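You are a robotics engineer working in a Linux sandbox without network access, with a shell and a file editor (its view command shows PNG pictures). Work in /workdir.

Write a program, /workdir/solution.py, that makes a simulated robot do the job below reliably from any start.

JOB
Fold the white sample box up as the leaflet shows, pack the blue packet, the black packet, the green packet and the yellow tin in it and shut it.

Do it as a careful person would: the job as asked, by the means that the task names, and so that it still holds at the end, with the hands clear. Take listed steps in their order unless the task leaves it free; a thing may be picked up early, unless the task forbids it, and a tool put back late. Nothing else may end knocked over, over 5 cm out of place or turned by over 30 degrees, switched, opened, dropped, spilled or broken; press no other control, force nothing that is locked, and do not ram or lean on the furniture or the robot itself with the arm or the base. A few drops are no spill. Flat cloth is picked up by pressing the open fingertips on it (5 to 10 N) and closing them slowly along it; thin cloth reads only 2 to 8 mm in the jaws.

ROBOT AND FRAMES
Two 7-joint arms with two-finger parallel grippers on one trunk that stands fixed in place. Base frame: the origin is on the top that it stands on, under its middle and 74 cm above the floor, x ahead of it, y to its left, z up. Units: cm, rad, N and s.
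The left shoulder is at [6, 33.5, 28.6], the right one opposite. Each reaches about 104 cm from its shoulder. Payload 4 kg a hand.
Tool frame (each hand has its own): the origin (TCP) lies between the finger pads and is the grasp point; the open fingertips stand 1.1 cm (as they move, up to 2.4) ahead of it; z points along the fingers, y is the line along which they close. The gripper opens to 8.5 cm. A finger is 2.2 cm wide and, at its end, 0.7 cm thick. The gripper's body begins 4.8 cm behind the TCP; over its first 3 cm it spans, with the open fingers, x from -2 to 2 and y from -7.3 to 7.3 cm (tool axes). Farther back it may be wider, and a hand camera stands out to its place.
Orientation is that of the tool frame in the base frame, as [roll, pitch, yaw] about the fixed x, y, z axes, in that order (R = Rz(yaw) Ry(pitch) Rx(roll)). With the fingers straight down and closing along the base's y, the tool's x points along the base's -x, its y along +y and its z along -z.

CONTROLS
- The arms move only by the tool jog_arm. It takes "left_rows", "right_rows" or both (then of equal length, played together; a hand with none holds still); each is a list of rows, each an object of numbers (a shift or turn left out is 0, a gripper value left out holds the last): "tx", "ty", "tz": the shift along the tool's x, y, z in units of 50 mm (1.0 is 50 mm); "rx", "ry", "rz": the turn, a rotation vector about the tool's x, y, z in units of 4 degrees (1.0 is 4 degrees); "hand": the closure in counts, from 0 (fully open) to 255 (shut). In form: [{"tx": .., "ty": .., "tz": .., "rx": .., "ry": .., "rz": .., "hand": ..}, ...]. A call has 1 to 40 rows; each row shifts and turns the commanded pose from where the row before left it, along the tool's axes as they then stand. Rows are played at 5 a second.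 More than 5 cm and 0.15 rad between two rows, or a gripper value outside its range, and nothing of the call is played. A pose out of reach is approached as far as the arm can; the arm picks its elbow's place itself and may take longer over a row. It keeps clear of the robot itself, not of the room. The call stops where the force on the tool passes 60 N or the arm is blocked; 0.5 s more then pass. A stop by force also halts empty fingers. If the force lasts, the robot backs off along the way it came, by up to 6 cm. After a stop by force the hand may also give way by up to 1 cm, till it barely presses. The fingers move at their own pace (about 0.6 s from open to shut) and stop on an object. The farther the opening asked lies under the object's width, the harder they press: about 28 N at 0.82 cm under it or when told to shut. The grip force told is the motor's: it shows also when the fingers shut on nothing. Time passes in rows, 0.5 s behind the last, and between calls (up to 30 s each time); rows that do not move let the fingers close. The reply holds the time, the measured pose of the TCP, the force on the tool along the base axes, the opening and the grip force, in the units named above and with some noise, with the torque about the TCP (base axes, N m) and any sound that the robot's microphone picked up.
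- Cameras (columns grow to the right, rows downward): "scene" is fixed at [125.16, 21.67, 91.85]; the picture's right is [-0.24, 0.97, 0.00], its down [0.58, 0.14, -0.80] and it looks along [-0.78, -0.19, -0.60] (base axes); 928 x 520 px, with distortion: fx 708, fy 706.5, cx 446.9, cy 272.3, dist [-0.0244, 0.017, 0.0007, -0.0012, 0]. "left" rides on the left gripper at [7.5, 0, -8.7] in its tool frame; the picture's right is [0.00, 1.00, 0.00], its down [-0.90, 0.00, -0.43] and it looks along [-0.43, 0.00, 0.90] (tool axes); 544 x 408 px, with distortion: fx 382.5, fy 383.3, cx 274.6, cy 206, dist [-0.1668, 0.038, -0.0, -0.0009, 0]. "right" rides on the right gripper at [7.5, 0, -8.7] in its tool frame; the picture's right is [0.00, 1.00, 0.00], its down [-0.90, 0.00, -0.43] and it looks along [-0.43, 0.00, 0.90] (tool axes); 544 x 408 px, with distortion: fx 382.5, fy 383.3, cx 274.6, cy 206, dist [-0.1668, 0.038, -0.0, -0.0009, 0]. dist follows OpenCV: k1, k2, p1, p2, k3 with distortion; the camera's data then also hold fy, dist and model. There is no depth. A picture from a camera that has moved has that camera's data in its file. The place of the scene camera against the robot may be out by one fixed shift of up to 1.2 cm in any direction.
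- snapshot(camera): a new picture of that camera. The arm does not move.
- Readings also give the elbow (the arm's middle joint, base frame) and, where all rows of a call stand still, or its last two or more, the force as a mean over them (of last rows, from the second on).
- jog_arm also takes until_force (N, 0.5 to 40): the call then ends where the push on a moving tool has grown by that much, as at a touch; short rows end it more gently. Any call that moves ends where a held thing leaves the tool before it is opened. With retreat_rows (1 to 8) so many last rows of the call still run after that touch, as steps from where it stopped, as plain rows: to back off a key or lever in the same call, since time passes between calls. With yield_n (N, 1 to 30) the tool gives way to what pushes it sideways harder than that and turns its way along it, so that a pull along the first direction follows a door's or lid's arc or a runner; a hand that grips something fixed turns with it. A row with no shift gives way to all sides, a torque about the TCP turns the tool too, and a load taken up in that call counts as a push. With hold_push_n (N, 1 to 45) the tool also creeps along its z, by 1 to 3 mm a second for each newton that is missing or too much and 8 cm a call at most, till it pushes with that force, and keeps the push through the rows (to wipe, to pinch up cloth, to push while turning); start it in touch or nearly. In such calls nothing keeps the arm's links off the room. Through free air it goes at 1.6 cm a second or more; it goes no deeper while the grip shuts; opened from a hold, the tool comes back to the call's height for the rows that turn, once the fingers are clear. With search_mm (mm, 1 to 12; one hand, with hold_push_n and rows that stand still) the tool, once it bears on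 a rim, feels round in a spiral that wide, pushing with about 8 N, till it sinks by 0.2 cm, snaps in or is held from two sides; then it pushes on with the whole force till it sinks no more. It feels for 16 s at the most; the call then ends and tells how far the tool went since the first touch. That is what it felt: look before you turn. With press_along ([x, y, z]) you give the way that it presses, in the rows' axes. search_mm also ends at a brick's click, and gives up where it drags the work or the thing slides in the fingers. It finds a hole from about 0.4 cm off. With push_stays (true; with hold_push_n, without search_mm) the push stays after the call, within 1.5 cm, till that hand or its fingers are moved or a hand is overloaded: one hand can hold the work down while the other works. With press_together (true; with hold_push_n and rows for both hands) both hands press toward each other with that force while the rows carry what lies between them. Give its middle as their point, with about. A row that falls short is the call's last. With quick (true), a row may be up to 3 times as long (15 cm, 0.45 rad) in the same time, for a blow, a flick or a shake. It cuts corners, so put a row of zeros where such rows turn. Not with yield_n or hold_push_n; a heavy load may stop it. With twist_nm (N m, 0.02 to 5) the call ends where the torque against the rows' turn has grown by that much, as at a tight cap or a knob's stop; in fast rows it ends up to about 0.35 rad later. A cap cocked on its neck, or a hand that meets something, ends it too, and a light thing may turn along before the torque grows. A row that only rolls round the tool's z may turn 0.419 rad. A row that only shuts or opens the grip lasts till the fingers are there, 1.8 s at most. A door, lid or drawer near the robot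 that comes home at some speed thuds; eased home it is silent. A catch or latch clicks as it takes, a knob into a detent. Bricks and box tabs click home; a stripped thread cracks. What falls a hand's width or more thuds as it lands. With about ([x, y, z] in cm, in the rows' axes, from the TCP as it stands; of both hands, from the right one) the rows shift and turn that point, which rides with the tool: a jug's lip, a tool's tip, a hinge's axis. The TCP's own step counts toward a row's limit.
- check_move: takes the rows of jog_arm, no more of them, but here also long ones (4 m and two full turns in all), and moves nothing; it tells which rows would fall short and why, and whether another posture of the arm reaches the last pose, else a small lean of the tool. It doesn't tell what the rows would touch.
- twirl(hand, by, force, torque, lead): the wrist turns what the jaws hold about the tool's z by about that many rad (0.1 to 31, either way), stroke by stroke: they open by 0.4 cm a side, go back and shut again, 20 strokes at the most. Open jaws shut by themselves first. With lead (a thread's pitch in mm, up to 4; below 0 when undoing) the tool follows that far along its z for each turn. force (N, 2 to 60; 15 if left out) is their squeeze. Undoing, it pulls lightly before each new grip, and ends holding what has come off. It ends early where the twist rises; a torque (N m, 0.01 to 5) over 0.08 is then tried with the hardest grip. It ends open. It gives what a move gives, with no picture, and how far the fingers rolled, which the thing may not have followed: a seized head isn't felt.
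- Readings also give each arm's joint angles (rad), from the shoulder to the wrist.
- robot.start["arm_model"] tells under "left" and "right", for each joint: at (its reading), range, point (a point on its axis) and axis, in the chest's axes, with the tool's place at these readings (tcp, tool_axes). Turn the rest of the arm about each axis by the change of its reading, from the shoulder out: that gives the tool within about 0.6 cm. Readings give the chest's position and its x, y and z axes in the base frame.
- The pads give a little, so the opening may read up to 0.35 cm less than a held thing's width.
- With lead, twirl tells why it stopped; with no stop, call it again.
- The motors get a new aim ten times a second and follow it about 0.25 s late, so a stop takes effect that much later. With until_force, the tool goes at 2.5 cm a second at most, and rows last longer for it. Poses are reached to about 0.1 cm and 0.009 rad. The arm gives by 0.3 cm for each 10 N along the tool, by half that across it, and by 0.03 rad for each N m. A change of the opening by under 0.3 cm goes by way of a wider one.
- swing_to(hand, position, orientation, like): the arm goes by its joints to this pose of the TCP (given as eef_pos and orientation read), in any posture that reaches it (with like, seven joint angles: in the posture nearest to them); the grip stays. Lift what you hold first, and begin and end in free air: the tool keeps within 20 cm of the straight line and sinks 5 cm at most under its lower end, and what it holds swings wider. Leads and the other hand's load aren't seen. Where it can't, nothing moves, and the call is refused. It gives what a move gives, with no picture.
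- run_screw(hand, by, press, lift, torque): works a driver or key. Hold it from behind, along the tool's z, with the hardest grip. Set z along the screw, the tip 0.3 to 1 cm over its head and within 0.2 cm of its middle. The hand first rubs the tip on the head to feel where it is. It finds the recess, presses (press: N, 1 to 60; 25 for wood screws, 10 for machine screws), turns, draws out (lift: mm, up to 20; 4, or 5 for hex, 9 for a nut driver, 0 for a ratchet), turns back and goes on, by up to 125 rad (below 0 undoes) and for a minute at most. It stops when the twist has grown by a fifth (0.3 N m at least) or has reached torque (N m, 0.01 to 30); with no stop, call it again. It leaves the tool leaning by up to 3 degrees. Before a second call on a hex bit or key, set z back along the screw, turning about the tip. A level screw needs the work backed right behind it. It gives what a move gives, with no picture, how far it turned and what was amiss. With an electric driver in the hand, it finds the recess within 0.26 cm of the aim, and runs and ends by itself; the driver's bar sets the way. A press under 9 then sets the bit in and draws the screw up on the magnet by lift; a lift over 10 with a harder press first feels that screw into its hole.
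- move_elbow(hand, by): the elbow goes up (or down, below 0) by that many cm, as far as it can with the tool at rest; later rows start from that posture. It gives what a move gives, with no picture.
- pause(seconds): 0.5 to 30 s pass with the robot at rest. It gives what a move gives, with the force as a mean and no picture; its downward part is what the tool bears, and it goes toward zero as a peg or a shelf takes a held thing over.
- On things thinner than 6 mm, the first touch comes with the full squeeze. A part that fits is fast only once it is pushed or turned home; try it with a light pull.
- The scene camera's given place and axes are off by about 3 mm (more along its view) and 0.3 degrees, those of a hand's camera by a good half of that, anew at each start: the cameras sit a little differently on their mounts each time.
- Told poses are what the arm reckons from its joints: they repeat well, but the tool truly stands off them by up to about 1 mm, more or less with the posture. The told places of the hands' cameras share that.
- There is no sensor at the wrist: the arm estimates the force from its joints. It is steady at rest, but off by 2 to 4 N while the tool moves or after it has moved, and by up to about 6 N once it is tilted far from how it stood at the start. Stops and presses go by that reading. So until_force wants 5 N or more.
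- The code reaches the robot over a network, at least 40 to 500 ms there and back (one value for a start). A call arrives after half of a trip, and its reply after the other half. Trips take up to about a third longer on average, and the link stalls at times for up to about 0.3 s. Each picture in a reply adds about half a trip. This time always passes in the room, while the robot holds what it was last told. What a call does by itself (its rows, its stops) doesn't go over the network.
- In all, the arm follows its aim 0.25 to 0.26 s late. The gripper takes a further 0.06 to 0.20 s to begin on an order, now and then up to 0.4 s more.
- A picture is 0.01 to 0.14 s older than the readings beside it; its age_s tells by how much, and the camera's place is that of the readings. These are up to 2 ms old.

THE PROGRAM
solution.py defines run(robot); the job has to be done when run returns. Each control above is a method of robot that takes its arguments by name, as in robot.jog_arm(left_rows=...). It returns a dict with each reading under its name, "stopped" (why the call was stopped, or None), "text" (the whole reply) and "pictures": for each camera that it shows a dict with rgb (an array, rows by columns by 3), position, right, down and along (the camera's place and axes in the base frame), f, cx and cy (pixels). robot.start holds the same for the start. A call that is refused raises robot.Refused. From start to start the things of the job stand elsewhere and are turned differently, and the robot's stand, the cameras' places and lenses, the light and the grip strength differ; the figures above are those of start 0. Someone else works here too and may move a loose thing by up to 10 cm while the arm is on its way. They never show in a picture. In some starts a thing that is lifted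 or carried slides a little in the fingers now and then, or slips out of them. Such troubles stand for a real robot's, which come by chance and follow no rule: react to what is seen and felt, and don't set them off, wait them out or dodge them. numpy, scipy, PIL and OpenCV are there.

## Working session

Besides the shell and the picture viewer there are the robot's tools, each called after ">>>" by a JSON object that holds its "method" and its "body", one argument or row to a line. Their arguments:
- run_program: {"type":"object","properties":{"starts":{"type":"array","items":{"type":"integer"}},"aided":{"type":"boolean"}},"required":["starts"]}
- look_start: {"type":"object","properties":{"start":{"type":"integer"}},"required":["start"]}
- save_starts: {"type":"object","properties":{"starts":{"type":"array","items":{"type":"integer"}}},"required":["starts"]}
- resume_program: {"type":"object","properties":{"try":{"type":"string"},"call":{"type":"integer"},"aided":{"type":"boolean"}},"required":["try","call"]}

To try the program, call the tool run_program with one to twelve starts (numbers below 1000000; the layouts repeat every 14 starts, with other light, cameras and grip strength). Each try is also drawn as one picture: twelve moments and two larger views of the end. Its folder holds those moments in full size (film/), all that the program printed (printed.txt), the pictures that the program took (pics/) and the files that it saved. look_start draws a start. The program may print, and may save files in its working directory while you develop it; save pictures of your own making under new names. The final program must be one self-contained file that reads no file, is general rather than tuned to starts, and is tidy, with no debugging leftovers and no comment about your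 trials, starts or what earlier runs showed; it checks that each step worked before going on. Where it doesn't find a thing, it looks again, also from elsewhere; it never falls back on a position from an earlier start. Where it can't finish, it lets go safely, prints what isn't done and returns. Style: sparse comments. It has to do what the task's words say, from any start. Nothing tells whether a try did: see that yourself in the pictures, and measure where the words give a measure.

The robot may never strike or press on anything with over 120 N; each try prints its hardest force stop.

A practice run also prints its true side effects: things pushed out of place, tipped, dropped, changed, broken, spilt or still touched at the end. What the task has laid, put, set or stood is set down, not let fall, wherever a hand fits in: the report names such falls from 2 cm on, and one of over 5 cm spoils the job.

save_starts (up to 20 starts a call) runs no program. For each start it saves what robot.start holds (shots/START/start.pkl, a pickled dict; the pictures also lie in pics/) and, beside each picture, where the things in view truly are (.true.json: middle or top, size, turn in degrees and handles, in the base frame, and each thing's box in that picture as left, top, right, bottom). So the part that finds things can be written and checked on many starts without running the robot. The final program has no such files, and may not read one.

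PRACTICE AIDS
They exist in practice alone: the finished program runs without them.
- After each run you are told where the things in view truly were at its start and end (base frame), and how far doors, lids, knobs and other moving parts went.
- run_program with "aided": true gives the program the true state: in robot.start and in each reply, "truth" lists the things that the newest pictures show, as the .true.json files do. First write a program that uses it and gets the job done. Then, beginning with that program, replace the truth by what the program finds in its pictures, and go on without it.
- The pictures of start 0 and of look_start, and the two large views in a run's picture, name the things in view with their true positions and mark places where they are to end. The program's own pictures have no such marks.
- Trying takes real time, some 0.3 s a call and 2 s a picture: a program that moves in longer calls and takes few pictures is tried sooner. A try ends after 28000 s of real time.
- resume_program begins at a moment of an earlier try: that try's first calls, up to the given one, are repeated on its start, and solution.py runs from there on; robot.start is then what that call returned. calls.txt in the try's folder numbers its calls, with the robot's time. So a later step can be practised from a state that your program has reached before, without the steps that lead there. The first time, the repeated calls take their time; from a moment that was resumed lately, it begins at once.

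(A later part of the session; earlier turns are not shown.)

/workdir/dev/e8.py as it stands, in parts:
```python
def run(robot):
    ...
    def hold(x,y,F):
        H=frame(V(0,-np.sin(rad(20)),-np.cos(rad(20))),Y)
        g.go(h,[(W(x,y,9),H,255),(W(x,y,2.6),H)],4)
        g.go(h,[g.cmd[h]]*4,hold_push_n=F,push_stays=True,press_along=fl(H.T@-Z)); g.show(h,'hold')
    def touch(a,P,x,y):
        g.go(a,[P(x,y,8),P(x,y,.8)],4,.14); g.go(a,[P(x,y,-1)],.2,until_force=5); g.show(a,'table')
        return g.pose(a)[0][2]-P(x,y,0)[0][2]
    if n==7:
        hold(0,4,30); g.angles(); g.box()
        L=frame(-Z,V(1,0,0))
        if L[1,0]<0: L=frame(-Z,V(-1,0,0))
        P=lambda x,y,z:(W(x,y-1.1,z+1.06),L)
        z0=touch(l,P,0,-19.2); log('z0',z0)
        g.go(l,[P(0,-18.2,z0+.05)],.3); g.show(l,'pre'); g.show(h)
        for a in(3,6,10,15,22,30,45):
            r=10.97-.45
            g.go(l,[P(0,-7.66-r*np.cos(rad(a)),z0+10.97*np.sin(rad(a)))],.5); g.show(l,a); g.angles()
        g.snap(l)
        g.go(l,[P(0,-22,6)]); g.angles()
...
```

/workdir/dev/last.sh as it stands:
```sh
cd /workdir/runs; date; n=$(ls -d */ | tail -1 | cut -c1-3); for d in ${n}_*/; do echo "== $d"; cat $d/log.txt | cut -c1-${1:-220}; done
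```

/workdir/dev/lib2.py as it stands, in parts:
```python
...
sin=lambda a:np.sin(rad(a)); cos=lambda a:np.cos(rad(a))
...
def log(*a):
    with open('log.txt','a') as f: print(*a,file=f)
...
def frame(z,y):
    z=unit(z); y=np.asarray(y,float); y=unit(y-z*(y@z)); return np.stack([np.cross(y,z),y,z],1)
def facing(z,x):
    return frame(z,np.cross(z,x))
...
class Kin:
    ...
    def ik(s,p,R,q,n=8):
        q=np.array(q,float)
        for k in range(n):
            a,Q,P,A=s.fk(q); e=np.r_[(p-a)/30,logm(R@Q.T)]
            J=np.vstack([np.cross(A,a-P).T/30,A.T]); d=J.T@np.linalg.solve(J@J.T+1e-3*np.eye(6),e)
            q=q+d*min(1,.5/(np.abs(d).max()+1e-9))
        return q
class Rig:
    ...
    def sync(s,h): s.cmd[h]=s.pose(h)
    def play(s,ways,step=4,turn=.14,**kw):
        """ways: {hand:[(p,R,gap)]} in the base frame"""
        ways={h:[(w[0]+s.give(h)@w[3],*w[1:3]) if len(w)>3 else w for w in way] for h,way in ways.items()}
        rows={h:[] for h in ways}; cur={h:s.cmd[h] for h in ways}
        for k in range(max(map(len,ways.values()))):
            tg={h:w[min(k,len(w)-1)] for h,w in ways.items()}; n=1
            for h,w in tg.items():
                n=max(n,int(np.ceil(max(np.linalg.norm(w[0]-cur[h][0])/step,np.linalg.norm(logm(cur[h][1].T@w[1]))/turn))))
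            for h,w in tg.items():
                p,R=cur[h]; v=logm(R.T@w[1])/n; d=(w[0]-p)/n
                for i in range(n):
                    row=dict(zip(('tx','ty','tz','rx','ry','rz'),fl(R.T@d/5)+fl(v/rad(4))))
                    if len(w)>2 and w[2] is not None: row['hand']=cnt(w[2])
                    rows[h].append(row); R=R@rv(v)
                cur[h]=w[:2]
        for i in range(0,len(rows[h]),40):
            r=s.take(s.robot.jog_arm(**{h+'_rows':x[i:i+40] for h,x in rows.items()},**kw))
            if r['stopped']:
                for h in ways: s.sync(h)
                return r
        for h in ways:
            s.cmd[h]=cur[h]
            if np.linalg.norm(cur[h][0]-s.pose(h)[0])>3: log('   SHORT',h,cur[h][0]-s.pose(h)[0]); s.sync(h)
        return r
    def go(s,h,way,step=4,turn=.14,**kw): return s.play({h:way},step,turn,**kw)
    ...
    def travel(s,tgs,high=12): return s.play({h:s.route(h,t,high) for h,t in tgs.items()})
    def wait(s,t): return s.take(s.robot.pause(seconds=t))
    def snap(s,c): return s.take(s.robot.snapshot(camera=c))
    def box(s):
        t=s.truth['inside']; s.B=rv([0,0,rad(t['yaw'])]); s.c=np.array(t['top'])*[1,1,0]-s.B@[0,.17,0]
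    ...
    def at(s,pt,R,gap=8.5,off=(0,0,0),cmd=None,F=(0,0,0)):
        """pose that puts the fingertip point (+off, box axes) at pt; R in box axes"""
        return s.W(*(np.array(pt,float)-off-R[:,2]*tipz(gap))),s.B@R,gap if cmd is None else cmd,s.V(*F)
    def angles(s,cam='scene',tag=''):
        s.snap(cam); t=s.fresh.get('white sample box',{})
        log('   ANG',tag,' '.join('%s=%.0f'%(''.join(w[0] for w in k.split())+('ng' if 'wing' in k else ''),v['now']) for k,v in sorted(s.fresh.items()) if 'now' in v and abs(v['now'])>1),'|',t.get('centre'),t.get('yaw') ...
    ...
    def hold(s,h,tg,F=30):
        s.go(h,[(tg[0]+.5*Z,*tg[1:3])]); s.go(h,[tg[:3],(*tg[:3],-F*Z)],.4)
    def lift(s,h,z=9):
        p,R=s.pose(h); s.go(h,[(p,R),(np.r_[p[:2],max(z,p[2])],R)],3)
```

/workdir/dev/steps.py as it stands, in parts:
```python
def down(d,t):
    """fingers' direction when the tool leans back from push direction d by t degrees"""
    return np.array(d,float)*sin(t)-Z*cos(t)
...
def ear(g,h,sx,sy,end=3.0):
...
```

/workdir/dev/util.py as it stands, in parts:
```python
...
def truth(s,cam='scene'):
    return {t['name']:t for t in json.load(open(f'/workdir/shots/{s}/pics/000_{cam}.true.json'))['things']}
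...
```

```bash
cd /workdir/dev; python - <<'E'
s=open('steps.py').read()
s=s[:s.index("def ear")]+'''def ear(g,h,sx,sy,end=156,r=4.2):
    def P(a,xs,z=1.0,back=0):
        e=sy*Y*cos(a)-sx*X*sin(a); d=-sy*Y*sin(a)-sx*X*cos(a); R=facing(down(d,7),-d*xs)
        return g.at(np.array([sx*8.65,sy*7.33,z])+r*e-(.15+back)*d,R,0,off=-1.1*xs*R[:,0])
    def j7(xs):
        q=g.q(h); q=g.kin[h].ik(*P(end/2,xs)[:2],q,15); return abs((q[6]+np.pi)%(2*np.pi)-np.pi)
    xs=min((1,-1),key=j7)
    g.travel({h:P(0,xs,7,2)},7)
    g.go(h,[P(0,xs,back=2)],2)
    g.go(h,[P(a,xs) for a in np.linspace(0,75,6)],.9); g.angles(tag='75')
    g.go(h,[P(a,xs) for a in np.linspace(90,end,6)],.9); g.wait(1.5); g.show(h); g.angles(tag='over')
    g.go(h,[P(end-25,xs,2),P(end-50,xs,4),P(end-70,xs,7)],1.5); g.angles(tag='rest')
def front_up(g,h):
    out=-Y; o=np.array([0,-7.66,0]); L=5.53; N=11; m=5.44
    def P(u,z,t=0,F=(0,0,0)):
        R=facing(down(-out,t),out); return g.at(o+u*out+z*Z,R,off=-1.1*R[:,0],F=F)
    rad_=lambda a:out*cos(a)+Z*sin(a); tan_=lambda a:Z*cos(a)-out*sin(a)
    arc=lambda a,r:(m+r*cos(a)+.15*sin(a),.15+r*sin(a)-.15*cos(a))
    def show(tag): g.show(h,tag); g.angles()
    yield P(m+L+.8,1)
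    g.go(h,[P(m+L+.7,0,0,-2*Z),P(m+L,0,0,-2*Z),P(m+L,0,0,-N*out-2*Z)],.4); show('pre')
    g.go(h,[P(*arc(a,L),0,-N*rad_(a)+2*tan_(a)) for a in(4,15,28)],.35); show('28')
    g.go(h,[P(*arc(a,L),0,-N*rad_(a)+2*tan_(a)) for a in(42,)],.35); show('42')
    g.go(h,[P(*arc(20,L)),P(m+L+.5,.7),P(m+L+.5,0)],.6); show('rest')
    g.go(h,[P(m+L-.1,0,0,-6*out),P(10.1,1.4,5,-6*out),P(8.8,2.4,15,-4*out)],.45); show('a')
    g.go(h,[P(6.5,3,20),P(4,3.2,20)],.6); show('b')
    g.go(h,[P(.15,3.5,20,-8*out)],.7); g.wait(2); show('c')
    g.go(h,[P(6,3.5,20),P(9,9,20)],1.5); show('free')
    yield
def roll(g,h,ys=1):
    out=-Y; o=np.array([0,-7.66,0])
    def P(u,z,t,gap=None,cmd=None):
        gap=gap or (.15-u)/cos(t); R=frame(down(-out,t),out*ys)
        return g.at(o+u*out+z*Z,R,gap,off=-R[:,1]*ys*gap/2,cmd=cmd)
    def show(tag): g.show(h,tag); g.angles()
    g.travel({h:P(9,7.3,22,4.3)},12)
    for w in(P(3,7.3,22,4.3),P(-.5,7.3,22,4.3),P(-3.2,6.7,22,4.3),P(-3.6,5.7,22),P(-3.2,3.7,22),P(-2,2.5,12),P(-1.2,2.3,3)):
        g.go(h,[w],.6); show('roll')
    g.go(h,[P(-.8,2.3,0,cmd=0)]*4,.6); show('pinch'); g.snap(h)
    g.go(h,[P(-.8,2.3,0,cmd=4)]*3,.6); g.lift(h,12); show('end')
'''
open('steps.py','w').write(s)
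E
cat > e.py <<'E'
def run(robot):
    g=Rig(robot); g.snap('scene'); g.box()
    H=g.at((0,-13,.3),facing(-Z,-Y)); g.travel({'left':(H[0]+Z,*H[1:])},9)
    g.hold('left',H,22)
    ear(g,'right',-1,1); ear(g,'right',1,1); g.lift('left'); g.box()
    H=g.at((0,19.5,.3),facing(-Z,Y)); g.travel({'right':(H[0]+Z,*H[1:])},9)
    g.hold('right',H,22)
    ear(g,'left',-1,-1); ear(g,'left',1,-1); g.lift('right'); g.box(); log('call',g.calls-1)
    f=front_up(g,'left'); H=g.at((0,2.5,.3),facing(down(-Y,20),Y),0)
    g.travel({'left':next(f),'right':(H[0]+Z,*H[1:])},9); g.hold('right',H,32); g.show('right'); next(f); log('call',g.calls-1)
    roll(g,'left')
E
cat lib2.py steps.py e.py > ../solution.py; sed -n 36,42p ../runs/014_start7/calls.txt | cut -c1-150
```

```text
36 63.7 s jog_arm
37 63.8 s snapshot
38 65.3 s jog_arm
39 68.1 s jog_arm
40 68.9 s jog_arm
41 70.5 s jog_arm
42 73.9 s jog_arm
```

>>> {"method": "resume_program", "body": {
  "try": "runs/014_start7",
  "call": 38,
  "aided": true
}}

```text
start 7: the program ran to its end; ended at 199 s after 87 calls; force stops 0; side effects: kit box is still touched; picture: runs/015_start7/film.png
truly, at the start (base frame, cm): white sample box middle [52.2, 13.5, 0.2], turned 177.0 degrees; blue packet middle [45.0, 42.5, 1.0], turned 176.0 degrees; white sample box inside top [52.2, 13.3, 0.3], turned 177.0 degrees; black packet middle [42.9, 56.3, 0.9], turned 22.0 degrees; green packet middle [53.5, 51.1, 1.0], turned 156.0 degrees; yellow tin middle [61.8, 44.5, 0.9], turned -1.0 degrees; white sample box right back ear middle [40.5, 3.9, 0.2], turned to 0.0 degrees (shut 90.0, open 0.0); leaflet middle [16.5, -5.2, 13.3], turned 90.0 degrees; white sample box right lid wing middle [41.1, -6.2, 0.2],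 turned to 0.0 degrees (shut 90.0, open 0.0); white sample box right side middle [41.0, 14.0, 0.2], turned to -0.0 degrees (shut 90.0, open 0.0); white sample box back wall middle [51.7, 3.3, 0.2], turned to -0.0 degrees (shut 90.0, open 0.0); white sample box lid middle [51.2, -6.4, 0.2], turned to -0.0 degrees (shut 90.0, open 0.0); white sample box inner wall middle [53.0, 29.4, 0.2], turned to -0.0 degrees (shut 90.0, open 0.0); white sample box right front ear middle [41.5, 24.3, 0.2], turned to -0.0 degrees (shut 90.0, open 0.0); white sample box wall top middle [52.9, 26.6, 0.2], turned to -0.0 degrees (shut 90.0, open 0.0); white sample box lid flap middle [50.8, -15.6, 0.2], turned to 0.0 degrees (shut 90.0, open 0.0)
truly, at the end (base frame, cm): white sample box middle [51.4, 12.4, 0.1], turned 178.0 degrees; blue packet middle [45.0, 42.5, 1.0], turned 176.0 degrees; white sample box inside top [51.4, 12.2, 0.3], turned 178.0 degrees; black packet middle [42.9, 56.3, 0.9], turned 22.0 degrees; green packet middle [53.5, 51.1, 1.0], turned 156.0 degrees; yellow tin middle [61.8, 44.5, 0.9], turned -1.0 degrees; white sample box back wall middle [51.1, 2.2, 0.2], turned to 0.3 degrees (shut 90.0, open 0.0); white sample box left back ear middle [59.1, 4.5, 3.9], turned to 82.7 degrees (shut 90.0, open 0.0); white sample box inner wall middle [51.9, 24.9, 3.7], turned to 3.7 degrees (shut 90.0, open 0.0); white sample box right back ear middle [41.9, 5.1, 3.9], turned to 84.2 degrees (shut 90.0, open 0.0); white sample box left side middle [61.6, 12.1, 2.2], turned to 52.2 degrees (shut 90.0, open 0.0); white sample box right side middle [40.6, 12.8, 1.5], turned to 32.8 degrees (shut 90.0, open 0.0); white sample box left front ear middle [59.6, 19.3, 4.0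], turned to 92.8 degrees (shut 90.0, open 0.0); white sample box front wall middle [51.8, 22.6, 0.3], turned to 4.2 degrees (shut 90.0, open 0.0); white sample box wall top middle [51.9, 25.1, 0.9], turned to 86.8 degrees (shut 90.0, open 0.0); white sample box right front ear middle [41.0, 23.0, 1.5], turned to -1.4 degrees (shut 90.0, open 0.0)
truly, parts that move: white sample box right back ear turns from 90 (shut) to 0 (open) degrees: 0 at the start, -5.8 to 153 on the way, 84.2 at the end; white sample box right lid wing turns from 90 (shut) to 0 (open) degrees: 0 at the start, 0 to 0.2 on the way, 0.2 at the end; white sample box right side turns from 90 (shut) to 0 (open) degrees: -0 at the start, -0 to 137.4 on the way, 32.8 at the end; white sample box back wall turns from 90 (shut) to 0 (open) degrees: -0 at the start, -1.7 to 0.4 on the way, 0.3 at the end; white sample box lid turns from 90 (shut) to 0 (open) degrees: -0 at the start, -0 to 1.3 on the way, 0.2 at the end; white sample box inner wall turns from 90 (shut) to 0 (open) degrees: -0 at the start, -0 to 14.7 on the way, 3.7 at the end; white sample box right front ear turns from 90 (shut) to 0 (open) degrees: -0 at the start, -5.8 to -0 on the way, -1.4 at the end; white sample box wall top turns from 90 (shut) to 0 (open) degrees: -0 at the start, -0 to 150.7 on the way, 86.8 at the end
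```

```bash
sh /workdir/dev/last.sh 170
```

```text
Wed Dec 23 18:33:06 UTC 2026
== 015_start7/
   ANG 75 lbe=74 ls=82 | [51.7, 13.6, 0.2] 177.0 0
 r t 84.1 p [-5.5   4.13  3.2 ] err [-0.04 -0.01  0.03] F [1. 1. 1.] gap 0.0
   ANG over lbe=150 ls=66 rs=80 | [51.7, 13.6, 0.2] 177.0 0
   ANG rest lbe=83 ls=65 | [51.7, 13.6, 0.2] 177.0 0
   ANG 75 rbe=75 rs=84 | [51.7, 13.6, 0.2] 177.0 0
 r t 100.4 p [5.49 4.07 3.13] err [0.05 0.04 0.1 ] F [-1.  1.  2.] gap 0.0
   ANG over lbe=83 ls=65 rbe=152 rs=69 | [51.7, 13.6, 0.2] 177.0 0
   ANG rest lbe=83 rbe=85 rs=69 | [51.7, 13.6, 0.2] 177.0 0
   ANG 75 bw=-2 lfe=58 ls=79 l=1 | [50.4, 13.2, 0.2] -180.0 0
 l t 126.4 p [-5.49 -4.14  3.14] err [-0.05  0.03  0.09] F [ 1. -0.  0.] gap 0.0
   ANG over lbe=83 lfe=166 ls=52 | [50.6, 13.2, 0.4] 180.0 1
   ANG rest lfe=93 ls=51 | [50.6, 13.2, 0.2] 180.0 0
   ANG 75 rfe=-2 rs=33 | [51.4, 12.9, 0.2] 178.0 0
 l t 142.9 p [ 5.52 -4.13  3.2 ] err [0.02 0.01 0.03] F [-1.  1. -0.] gap 0.0
   ANG over rfe=-2 rs=33 | [51.4, 12.9, 0.2] 178.0 0
   ANG rest lfe=93 rfe=-2 | [51.4, 12.9, 0.2] 178.0 0
   >> stopped in row 4 (right hand): the held thing left the tool
call 46
 r t 156.5 p [0.2  3.54 2.83] err [ 0.58  0.63 -1.96] F [-3. -2. 31.] gap 0.0
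pre l t 158.5 p [ -0.04 -19.8    1.08] err [ 0.13  0.75 -0.1 ] F [ -1. -10.   4.] gap 8.51
   ANG  lbe=83 lfe=93 ls=52 rbe=84 rfe=-2 rs=33 | [51.4, 12.9, 0.1] 178.0 0
28 l t 161.1 p [  0.01 -19.24   3.59] err [ 0.11  0.74 -0.03] F [ -2. -11.   2.] gap 8.51
   ANG  fw=4 iw=10 lbe=83 lfe=93 ls=52 rbe=84 rfe=-2 rs=33 wt=10 | [51.4, 12.8, 0.1] 178.0 0
42 l t 162.6 p [  0.01 -18.55   4.68] err [ 0.15  0.72 -0.06] F [  1. -10.   2.] gap 8.51
   ANG  fw=4 iw=15 lbe=83 lfe=93 ls=52 rbe=84 rfe=-2 rs=33 wt=19 | [51.4, 12.7, 0.1] 178.0 0
rest l t 165.2 p [ -0.05 -20.31   1.08] err [ 0.05  0.08 -0.03] F [-0.  0.  5.] gap 8.51
   ANG  iw=1 lbe=83 lfe=93 ls=52 rbe=84 rfe=-2 rs=33 wt=6 | [51.4, 12.7, 0.1] 178.0 0
a l t 167.9 p [ -0.12 -17.91   3.15] err [ 0.13  0.36 -0.03] F [-2. -5.  0.] gap 8.51
   ANG  fw=6 iw=15 lbe=83 lfe=93 ls=52 rbe=84 rfe=-2 rs=33 wt=22 | [51.4, 12.6, 0.1] 178.0 0
b l t 170.5 p [ -0.16 -13.77   4.04] err [ 0.16  0.72 -0.23] F [-1. -8.  3.] gap 8.58
   ANG  fw=14 iw=12 lbe=83 lfe=93 ls=52 rbe=84 rfe=-2 rs=33 wt=72 | [51.4, 12.4, 0.1] 178.0 0
c l t 175.3 p [ 0.16 -8.88  4.15] err [-0.04  0.18  0.  ] F [-0.  0.  2.] gap 8.51
   ANG  fw=8 iw=10 lbe=83 lfe=93 ls=52 rbe=84 rfe=-2 rs=33 wt=136 | [51.4, 12.4, 0.1] 178.0 0
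free l t 178.0 p [  0.03 -18.2    9.55] err [-0.03  0.15  0.06] F [-1. -0. -0.] gap 8.51
   ANG  fw=2 iw=4 lbe=83 lfe=93 ls=52 rbe=84 rfe=-2 rs=33 wt=76 | [51.4, 12.4, 0.1] 178.0 0
call 66
roll l t 184.4 p [  0.1  -13.55   8.52] err [-0.1   0.08 -0.  ] F [ 0.  0. -0.] gap 4.32
   ANG  fw=2 iw=4 lbe=83 lfe=93 ls=52 rbe=84 rfe=-2 rs=33 wt=76 | [51.4, 12.4, 0.1] 178.0 0
roll l t 186.4 p [  0.11 -10.1    8.46] err [-0.11  0.13  0.06] F [-1. -0.  0.] gap 4.35
   ANG  fw=5 iw=4 lbe=83 lfe=92 ls=52 rbe=84 rfe=-2 rs=33 wt=94 | [51.4, 12.4, 0.1] 178.0 0
roll l t 188.2 p [ 0.08 -7.38  7.92] err [-0.08  0.11 -0.  ] F [-2. -1.  2.] gap 4.35
   ANG  fw=8 iw=7 lbe=83 lfe=92 ls=52 rbe=84 rfe=-2 rs=33 wt=118 | [51.4, 12.4, 0.1] 178.0 0
roll l t 189.8 p [ 0.1  -6.9   7.07] err [-0.1   0.14 -0.07] F [-2. -2.  3.] gap 4.03
   ANG  fw=6 iw=8 lbe=83 lfe=92 ls=52 rbe=84 rfe=-2 rs=33 wt=129 | [51.4, 12.4, 0.1] 178.0 0
roll l t 191.4 p [ 0.1  -7.11  5.22] err [-0.1   0.13 -0.09] F [-1.  1.  2.] gap 3.65
   ANG  fw=2 iw=9 lbe=83 lfe=92 ls=52 rbe=84 rfe=-2 rs=33 wt=146 | [51.4, 12.4, 0.1] 178.0 0
roll l t 192.6 p [ 0.   -7.38  4.61] err [-0.    0.15 -0.01] F [-1. -1.  2.] gap 2.24
   ANG  fw=2 iw=9 lbe=83 lfe=93 ls=52 rbe=84 rfe=-2 rs=33 wt=151 | [51.4, 12.4, 0.1] 178.0 0
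roll l t 193.7 p [ 0.08 -7.38  4.85] err [-0.08  0.12 -0.18] F [3. 1. 3.] gap 1.34
   ANG  fw=3 iw=8 lbe=83 lfe=93 ls=52 rbe=84 rfe=-2 rs=33 wt=147 | [51.4, 12.4, 0.1] 178.0 0
pinch l t 195.3 p [ 0.12 -7.48  4.79] err [-0.12  0.15 -0.08] F [ 1. -1.  3.] gap 0.0
   ANG  fw=3 iw=9 lbe=83 lfe=94 ls=52 rbe=84 rfe=-1 rs=33 wt=150 | [51.4, 12.4, 0.1] 178.0 0
end l t 198.6 p [ 0.25 -7.66 12.03] err [-0.12  0.17 -0.03] F [-0.  0. -0.] gap 4.0
   ANG  fw=4 iw=4 lbe=83 lfe=93 ls=52 rbe=84 rfe=-1 rs=33 wt=87 | [51.4, 12.4, 0.1] 178.0 0
```

```bash
cd /workdir/dev; python - <<'E'
s=open('steps.py').read()
a=s.index("def ear"); b=s.index("def front_up")
s=s[:a]+'''def ear(g,h,sx,sy,gap=2.6,v1=-3.3):
    def P(a,xs,z=1.3,u=.55,v=-.6):
        e=sy*Y*cos(a)-sx*X*sin(a); d=-sy*Y*sin(a)-sx*X*cos(a); R=facing(-Z,-d*xs)
        return g.at(np.array([sx*(8.65+u+1.1*cos(a)+.35*sin(a)),sy*(7.33+v),z])+e*(gap+.7)/2,R,gap)
    def j7(xs):
        q=g.kin[h].ik(*P(45,xs)[:2],g.q(h),15); return abs((q[6]+np.pi)%(2*np.pi)-np.pi)
    xs=min((1,-1),key=j7)
    g.travel({h:P(0,xs,7,3)},7)
    g.go(h,[P(0,xs,u=3),P(0,xs,u=1.5)],2)
    g.go(h,[P(a,xs) for a in np.linspace(0,45,4)],.6,.1); g.angles(tag='45')
    g.go(h,[P(a,xs) for a in np.linspace(60,90,3)],.6,.1); g.angles(tag='90')
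    g.go(h,[P(90,xs,v=v1)],.6); g.wait(1.5); g.show(h); g.angles(tag='over')
    g.go(h,[P(90,xs,v=0),P(90,xs,v=2.5),P(90,xs,7,v=2.8)],1.2); g.angles(tag='rest')
'''+s[b:]
a=s.index("    g.go(h,[P(*arc(a,L),0,-N*rad_(a)+2*tan_(a)) for a in(4,15,28)]"); b=s.index("    g.go(h,[P(6,3.5,20)")
s=s[:a]+'''    g.go(h,[P(*arc(a,L),0,-N*rad_(a)+2*tan_(a)) for a in(4,15,28,42,52)],.35); show('52')
    g.go(h,[P(*arc(25,L)),P(m+L+.5,1),P(m+L+.5,0)],.6); show('rest')
    g.go(h,[P(m+L-.1,0,0,-4*out),P(10.1,1.2,0,-5*out),P(8.8,2,0,-4*out),P(6.5,1),P(5.7,0),P(5.27,0,0,-N*out)],.45); show('a')
    f=lambda a:(5.27*cos(a),5.27*sin(a))
    g.go(h,[P(*f(a),a/4,-N*rad_(a)+3*tan_(a)) for a in(4,15,28,40)],.35); show('b')
    g.go(h,[P(5.27*cos(60),3.4,15,-4*out)],.6); show('b2')
    g.go(h,[P(.15,3.5,15,-8*out)],.6); g.wait(2); show('c')
'''+s[b:]
open('steps.py','w').write(s)
s=open('lib2.py').read()
s=s.replace("""            if r['stopped']:
                for h in ways: s.sync(h)
""","""            if r['stopped']:
                for h in ways: s.sync(h)
                if 'left the tool' in r['stopped'] and all(len(w)<=2 for w in ways.values()): return s.play({h:w[-1:] for h,w in ways.items()},step,turn,**kw)
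""")
open('lib2.py','w').write(s)
s=open('e.py').read().replace("H,22)","H,28)").replace("    f=front_up","    g.angles(); g.box()\n    if min(g.truth[k]['now'] for k in('left side','right side','left front ear','right front ear'))<65: return\n    f=front_up")
open('e.py','w').write(s)
E
cat lib2.py steps.py e.py > ../solution.py
```

```text
(no output)
```

>>> {"method": "resume_program", "body": {
  "try": "runs/014_start7",
  "call": 38,
  "aided": true
}}

```text
start 7: the program ran to its end; ended at 206 s after 96 calls; force stops 0; side effects: kit box is still touched; picture: runs/016_start7/film.png
truly, at the start (base frame, cm): white sample box middle [52.2, 13.5, 0.2], turned 177.0 degrees; blue packet middle [45.0, 42.5, 1.0], turned 176.0 degrees; white sample box inside top [52.2, 13.3, 0.3], turned 177.0 degrees; black packet middle [42.9, 56.3, 0.9], turned 22.0 degrees; green packet middle [53.5, 51.1, 1.0], turned 156.0 degrees; yellow tin middle [61.8, 44.5, 0.9], turned -1.0 degrees; white sample box right back ear middle [40.5, 3.9, 0.2], turned to 0.0 degrees (shut 90.0, open 0.0); leaflet middle [16.5, -5.2, 13.3], turned 90.0 degrees; white sample box right lid wing middle [41.1, -6.2, 0.2], turned to 0.0 degrees (shut 90.0, open 0.0); white sample box right side middle [41.0, 14.0, 0.2], turned to -0.0 degrees (shut 90.0, open 0.0); white sample box back wall middle [51.7, 3.3, 0.2], turned to -0.0 degrees (shut 90.0, open 0.0); white sample box lid middle [51.2, -6.4, 0.2], turned to -0.0 degrees (shut 90.0, open 0.0); white sample box inner wall middle [53.0, 29.4, 0.2], turned to -0.0 degrees (shut 90.0, open 0.0); white sample box right front ear middle [41.5, 24.3, 0.2], turned to -0.0 degrees (shut 90.0, open 0.0); white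 sample box wall top middle [52.9, 26.6, 0.2], turned to -0.0 degrees (shut 90.0, open 0.0); white sample box lid flap middle [50.8, -15.6, 0.2], turned to 0.0 degrees (shut 90.0, open 0.0)
truly, at the end (base frame, cm): white sample box middle [51.6, 13.1, 0.1], turned 178.0 degrees; blue packet middle [45.0, 42.5, 1.0], turned 176.0 degrees; white sample box inside top [51.6, 12.9, 0.3], turned 178.0 degrees; black packet middle [42.9, 56.3, 0.9], turned 22.0 degrees; green packet middle [53.5, 51.1, 1.0], turned 156.0 degrees; yellow tin middle [61.8, 44.5, 0.9], turned -1.0 degrees; white sample box back wall middle [51.2, 2.8, 0.2], turned to 0.2 degrees (shut 90.0, open 0.0); white sample box right back ear middle [45.1, 5.8, 3.1], turned to 86.1 degrees (shut 90.0, open 0.0); white sample box left back ear middle [57.6, 5.3, 3.1], turned to 86.0 degrees (shut 90.0, open 0.0); white sample box left side middle [60.7, 12.7, 2.7], turned to 80.2 degrees (shut 90.0, open 0.0); white sample box right side middle [42.5, 13.4, 2.7], turned to 80.6 degrees (shut 90.0, open 0.0); white sample box right front ear middle [45.7, 20.8, 3.1], turned to 86.3 degrees (shut 90.0, open 0.0); white sample box left front ear middle [58.1, 20.3, 3.2], turned to 86.8 degrees (shut 90.0, open 0.0); white sample box inner wall middle [52.1, 26.8, 2.9], turned to 63.4 degrees (shut 90.0, open 0.0); white sample box front wall middle [52.0, 23.3, 0.2], turned to -0.0 degrees (shut 90.0, open 0.0); white sample box wall top middle [52.1, 26.2, 0.3], turned to 18.8 degrees (shut 90.0, open 0.0)
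truly, parts that move: white sample box right back ear turns from 90 (shut) to 0 (open) degrees: 0 at the start, -0.9 to 154.6 on the way, 86.1 at the end; white sample box right lid wing turns from 90 (shut) to 0 (open) degrees: 0 at the start, 0 to 0.1 on the way, 0.1 at the end; white sample box right side turns from 90 (shut) to 0 (open) degrees: -0 at the start, -0 to 89.8 on the way, 80.6 at the end; white sample box back wall turns from 90 (shut) to 0 (open) degrees: -0 at the start, -0.4 to 0.2 on the way, 0.2 at the end; white sample box lid turns from 90 (shut) to 0 (open) degrees: -0 at the start, -0.1 to 0.3 on the way, -0.1 at the end; white sample box inner wall turns from 90 (shut) to 0 (open) degrees: -0 at the start, -0 to 114.2 on the way, 63.4 at the end; white sample box right front ear turns from 90 (shut) to 0 (open) degrees: -0 at the start, -0.9 to 155 on the way, 86.3 at the end; white sample box wall top turns from 90 (shut) to 0 (open) degrees: -0 at the start, -0 to 41.3 on the way, 18.8 at the end
```

```bash
sh /workdir/dev/last.sh 170
```

```text
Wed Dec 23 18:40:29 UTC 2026
== 016_start7/
   ANG 45 lbe=65 ls=89 | [51.8, 13.6, 0.2] 177.0 0
   ANG 90 lbe=130 ls=84 | [51.7, 13.6, 0.2] 177.0 0
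 r t 85.3 p [-7.91  3.98  3.62] err [0.01 0.05 0.04] F [-2.  2.  1.] gap 2.69
   ANG over lbe=155 ls=84 rs=80 | [51.7, 13.6, 0.2] 177.0 0
   ANG rest lbe=86 ls=80 | [51.7, 13.6, 0.2] 177.0 0
   ANG 45 lbe=86 rbe=67 rs=90 | [51.7, 13.6, 0.2] 177.0 0
   ANG 90 lbe=86 rbe=131 rs=85 | [51.7, 13.6, 0.2] 177.0 0
 r t 102.5 p [7.81 3.96 3.61] err [0.09 0.07 0.05] F [0. 2. 2.] gap 2.69
   ANG over lbe=86 ls=80 rbe=155 rs=85 | [51.7, 13.6, 0.2] 177.0 0
   ANG rest rbe=86 rs=81 | [51.7, 13.6, 0.2] 177.0 0
   ANG 45 lfe=67 ls=89 rbe=86 | [51.6, 13.6, 0.2] 178.0 0
   ANG 90 lfe=133 ls=84 | [51.6, 13.5, 0.2] 178.0 0
 l t 130.0 p [-7.86 -4.03  3.57] err [-0.04 -0.    0.09] F [-1. -0.  0.] gap 2.59
   ANG over lbe=86 lfe=156 ls=85 | [51.6, 13.5, 0.2] 178.0 0
   ANG rest lfe=87 ls=80 rbe=86 | [51.6, 13.5, 0.2] 178.0 0
   ANG 45 rfe=64 rs=89 | [51.6, 13.5, 0.2] 178.0 0
   ANG 90 rfe=129 rs=86 | [51.6, 13.5, 0.2] 178.0 0
 l t 147.1 p [ 7.93 -4.06  3.67] err [-0.03  0.03 -0.01] F [-1. -0.  2.] gap 2.59
   ANG over rbe=86 rfe=155 rs=85 | [51.6, 13.5, 0.2] 178.0 0
   ANG rest rfe=86 rs=81 | [51.6, 13.5, 0.2] 178.0 0
call 54
   ANG  rfe=86 rs=81 | [51.6, 13.5, 0.2] 178.0 0
 r t 160.9 p [-0.02  3.25  2.85] err [ 0.81  0.94 -2.05] F [-3. -4. 26.] gap 0.0
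pre l t 162.9 p [  0.   -19.73   1.08] err [ 0.08  0.69 -0.1 ] F [ 1. -9.  5.] gap 8.58
   ANG  lbe=86 lfe=87 ls=80 rbe=86 rfe=86 rs=81 | [51.6, 13.5, 0.1] 178.0 0
52 l t 166.9 p [  0.12 -17.77   5.26] err [ 0.1   0.57 -0.  ] F [ 1. -8.  4.] gap 8.51
   ANG  iw=18 lbe=86 lfe=87 ls=80 rbe=86 rfe=86 rs=81 wt=30 | [51.6, 13.3, 0.1] 178.0 0
rest l t 169.6 p [ -0.1  -20.27   1.07] err [ 0.1   0.04 -0.02] F [-0.  2.  3.] gap 8.51
   ANG  iw=5 lbe=86 lfe=87 ls=80 rbe=86 rfe=86 rs=81 wt=12 | [51.6, 13.3, 0.1] 178.0 0
a l t 174.8 p [ -0.22 -14.39   2.53] err [ 0.26  1.04 -1.5 ] F [  7. -17.  29.] gap 8.61
   ANG  iw=88 lbe=86 lfe=87 ls=80 rbe=86 rfe=86 rs=81 wt=2 | [51.6, 13.2, 0.1] 178.0 0
b l t 177.7 p [  0.08 -12.59   4.06] err [0.07 0.25 0.06] F [-1. -6.  0.] gap 8.51
   ANG  fw=10 iw=84 lbe=86 lfe=87 ls=80 rbe=86 rfe=86 rs=81 wt=40 | [51.6, 13.0, 0.1] 178.0 0
b2 l t 178.9 p [ -0.06 -11.51   4.16] err [ 0.1   0.13 -0.02] F [-1. -3. -0.] gap 8.51
   ANG  fw=7 iw=95 lbe=86 lfe=87 ls=80 rbe=86 rfe=86 rs=81 wt=41 | [51.6, 13.0, 0.1] 178.0 0
c l t 183.2 p [ 0.09 -8.67  4.15] err [0.01 0.03 0.12] F [-1. -2.  3.] gap 8.51
   ANG  fw=3 iw=114 lbe=86 lfe=87 ls=80 rbe=86 rfe=86 rs=81 wt=38 | [51.6, 13.0, 0.1] 178.0 0
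free l t 186.0 p [ -0.   -18.1    9.51] err [0.   0.05 0.1 ] F [-2. -0.  1.] gap 8.51
   ANG  iw=63 lbe=86 lfe=87 ls=80 rbe=86 rfe=86 rs=81 wt=19 | [51.6, 13.1, 0.1] 178.0 0
call 75
roll l t 192.4 p [ -0.05 -13.43   8.36] err [ 0.05 -0.04  0.16] F [-1. -1.  1.] gap 4.35
   ANG  iw=63 lbe=86 lfe=87 ls=80 rbe=86 rfe=86 rs=81 wt=19 | [51.6, 13.1, 0.1] 178.0 0
roll l t 194.3 p [-0.01 -9.99  8.41] err [0.01 0.02 0.11] F [0. 0. 1.] gap 4.35
   ANG  iw=63 lbe=86 lfe=87 ls=80 rbe=86 rfe=86 rs=81 wt=19 | [51.6, 13.1, 0.1] 178.0 0
roll l t 196.1 p [-0.   -7.21  7.79] err [ 0.   -0.06  0.13] F [-1.  0. -1.] gap 4.35
   ANG  iw=63 lbe=86 lfe=87 ls=80 rbe=86 rfe=86 rs=81 wt=19 | [51.6, 13.1, 0.1] 178.0 0
roll l t 197.3 p [ 0.04 -6.81  6.9 ] err [-0.04  0.05  0.1 ] F [-1. -0.  0.] gap 4.03
   ANG  iw=63 lbe=86 lfe=87 ls=80 rbe=86 rfe=86 rs=81 wt=19 | [51.6, 13.1, 0.1] 178.0 0
roll l t 198.8 p [-0.02 -7.    4.99] err [0.02 0.01 0.14] F [-1. -0.  2.] gap 3.65
   ANG  iw=63 lbe=86 lfe=87 ls=80 rbe=86 rfe=86 rs=81 wt=19 | [51.6, 13.1, 0.1] 178.0 0
roll l t 200.0 p [ 0.01 -7.28  4.49] err [-0.01  0.05  0.11] F [-1. -1. -0.] gap 2.24
   ANG  iw=63 lbe=86 lfe=87 ls=80 rbe=86 rfe=86 rs=81 wt=19 | [51.6, 13.1, 0.1] 178.0 0
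roll l t 201.3 p [-0.06 -7.26  4.67] err [ 0.06 -0.   -0.  ] F [-1.  1.  1.] gap 1.34
   ANG  iw=63 lbe=86 lfe=87 ls=80 rbe=86 rfe=86 rs=81 wt=19 | [51.6, 13.1, 0.1] 178.0 0
pinch l t 202.8 p [ 0.01 -7.33  4.61] err [-0.01 -0.    0.1 ] F [0. 2. 1.] gap 0.0
   ANG  iw=63 lbe=86 lfe=87 ls=80 rbe=86 rfe=86 rs=81 wt=19 | [51.6, 13.1, 0.1] 178.0 0
end l t 206.2 p [-0.02 -7.35 11.95] err [0.02 0.02 0.05] F [-0. -1.  0.] gap 4.0
   ANG  iw=63 lbe=86 lfe=87 ls=80 rbe=86 rfe=86 rs=81 wt=19 | [51.6, 13.1, 0.1] 178.0 0
```

```bash
cd /workdir/dev; python - <<'E'
s=open('steps.py').read()
a=s.index("    g.go(h,[P(*arc(25,L)),P(m+L+.5,1)"); b=s.index("def roll")
s=s[:a]+'''    g.go(h,[P(*arc(25,L)),P(m+L+.5,1.5),P(m+L+1,5)],1); show('rest')
    yield
def pull_up(g,h,ys=1):
    out=-Y; o=np.array([0,-7.66,0])
    def P(u,z,t,gap,k=1,cmd=None):
        R=frame(down(-out,t),out*ys)
        return g.at(o+u*out+z*Z,R,gap,off=k*R[:,1]*ys*gap/2,cmd=cmd)
    def show(tag): g.show(h,tag); g.angles()
    g.travel({h:P(11.8,4,25,4.5)},8)
    g.go(h,[P(11.6,.45,25,4.5)],1.5)
    g.go(h,[P(10.3,.5,25,4.5),P(8.6,1.7,25,4.5)],.5); show('ramp')
    def Q(a,t,gap=0,cmd=None): return P(5.12*cos(a)+.25+2.45*sin(t),.15+5.12*sin(a)+2.45*cos(t),t,gap,0,cmd)
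    g.go(h,[Q(0,25)]*4,.5); show('pinch')
    g.go(h,[Q(a,25-a*.33) for a in(15,30,45)],.6); show('45')
    g.go(h,[Q(a,25-a*.33) for a in(60,75,92)],.6); g.wait(2); show('90')
    g.go(h,[Q(75,10),Q(55,25)],.8); g.go(h,[Q(55,25,0,4.3)]*3); g.go(h,[P(9,13,22,4.3,0)],2); show('free')
'''+s[b:]
s=s.replace("P(9,7.3,22,4.3)},12)","P(8.5,7.3,22,4.3)},12)").replace("(P(3,7.3,22,4.3),P(-.5,7.3,22,4.3),P(-3.2,6.7,22,4.3)","(P(5,8,22,4.3),P(2.5,8.7,22,4.3),P(0,8.8,22,4.3),P(-2,8.1,22,4.3),P(-3.2,6.7,22,4.3)")
open('steps.py','w').write(s)
E
cat > e.py <<'E'
def run(robot):
    g=Rig(robot); g.snap('scene'); g.box()
    f=front_up(g,'left'); H=g.at((0,2.5,.3),facing(down(-Y,20),Y),0)
    g.travel({'left':next(f),'right':(H[0]+Z,*H[1:])},9); g.hold('right',H,32); g.show('right'); next(f); log('call',g.calls-1)
    pull_up(g,'left',-1); log('call',g.calls-1)
    roll(g,'left',-1); log(g.q('left'))
E
cat lib2.py steps.py e.py > ../solution.py; sed -n 91,97p ../runs/016_start7/calls.txt | cut -c1-150;  tail -1 ../runs/016_start7/calls.txt
```

```text
91 150.2 s snapshot
92 151.7 s jog_arm
93 151.8 s snapshot
94 157.9 s jog_arm
95 158.7 s jog_arm
96 160.9 s jog_arm
97 162.9 s jog_arm
134 206.3 s snapshot
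```

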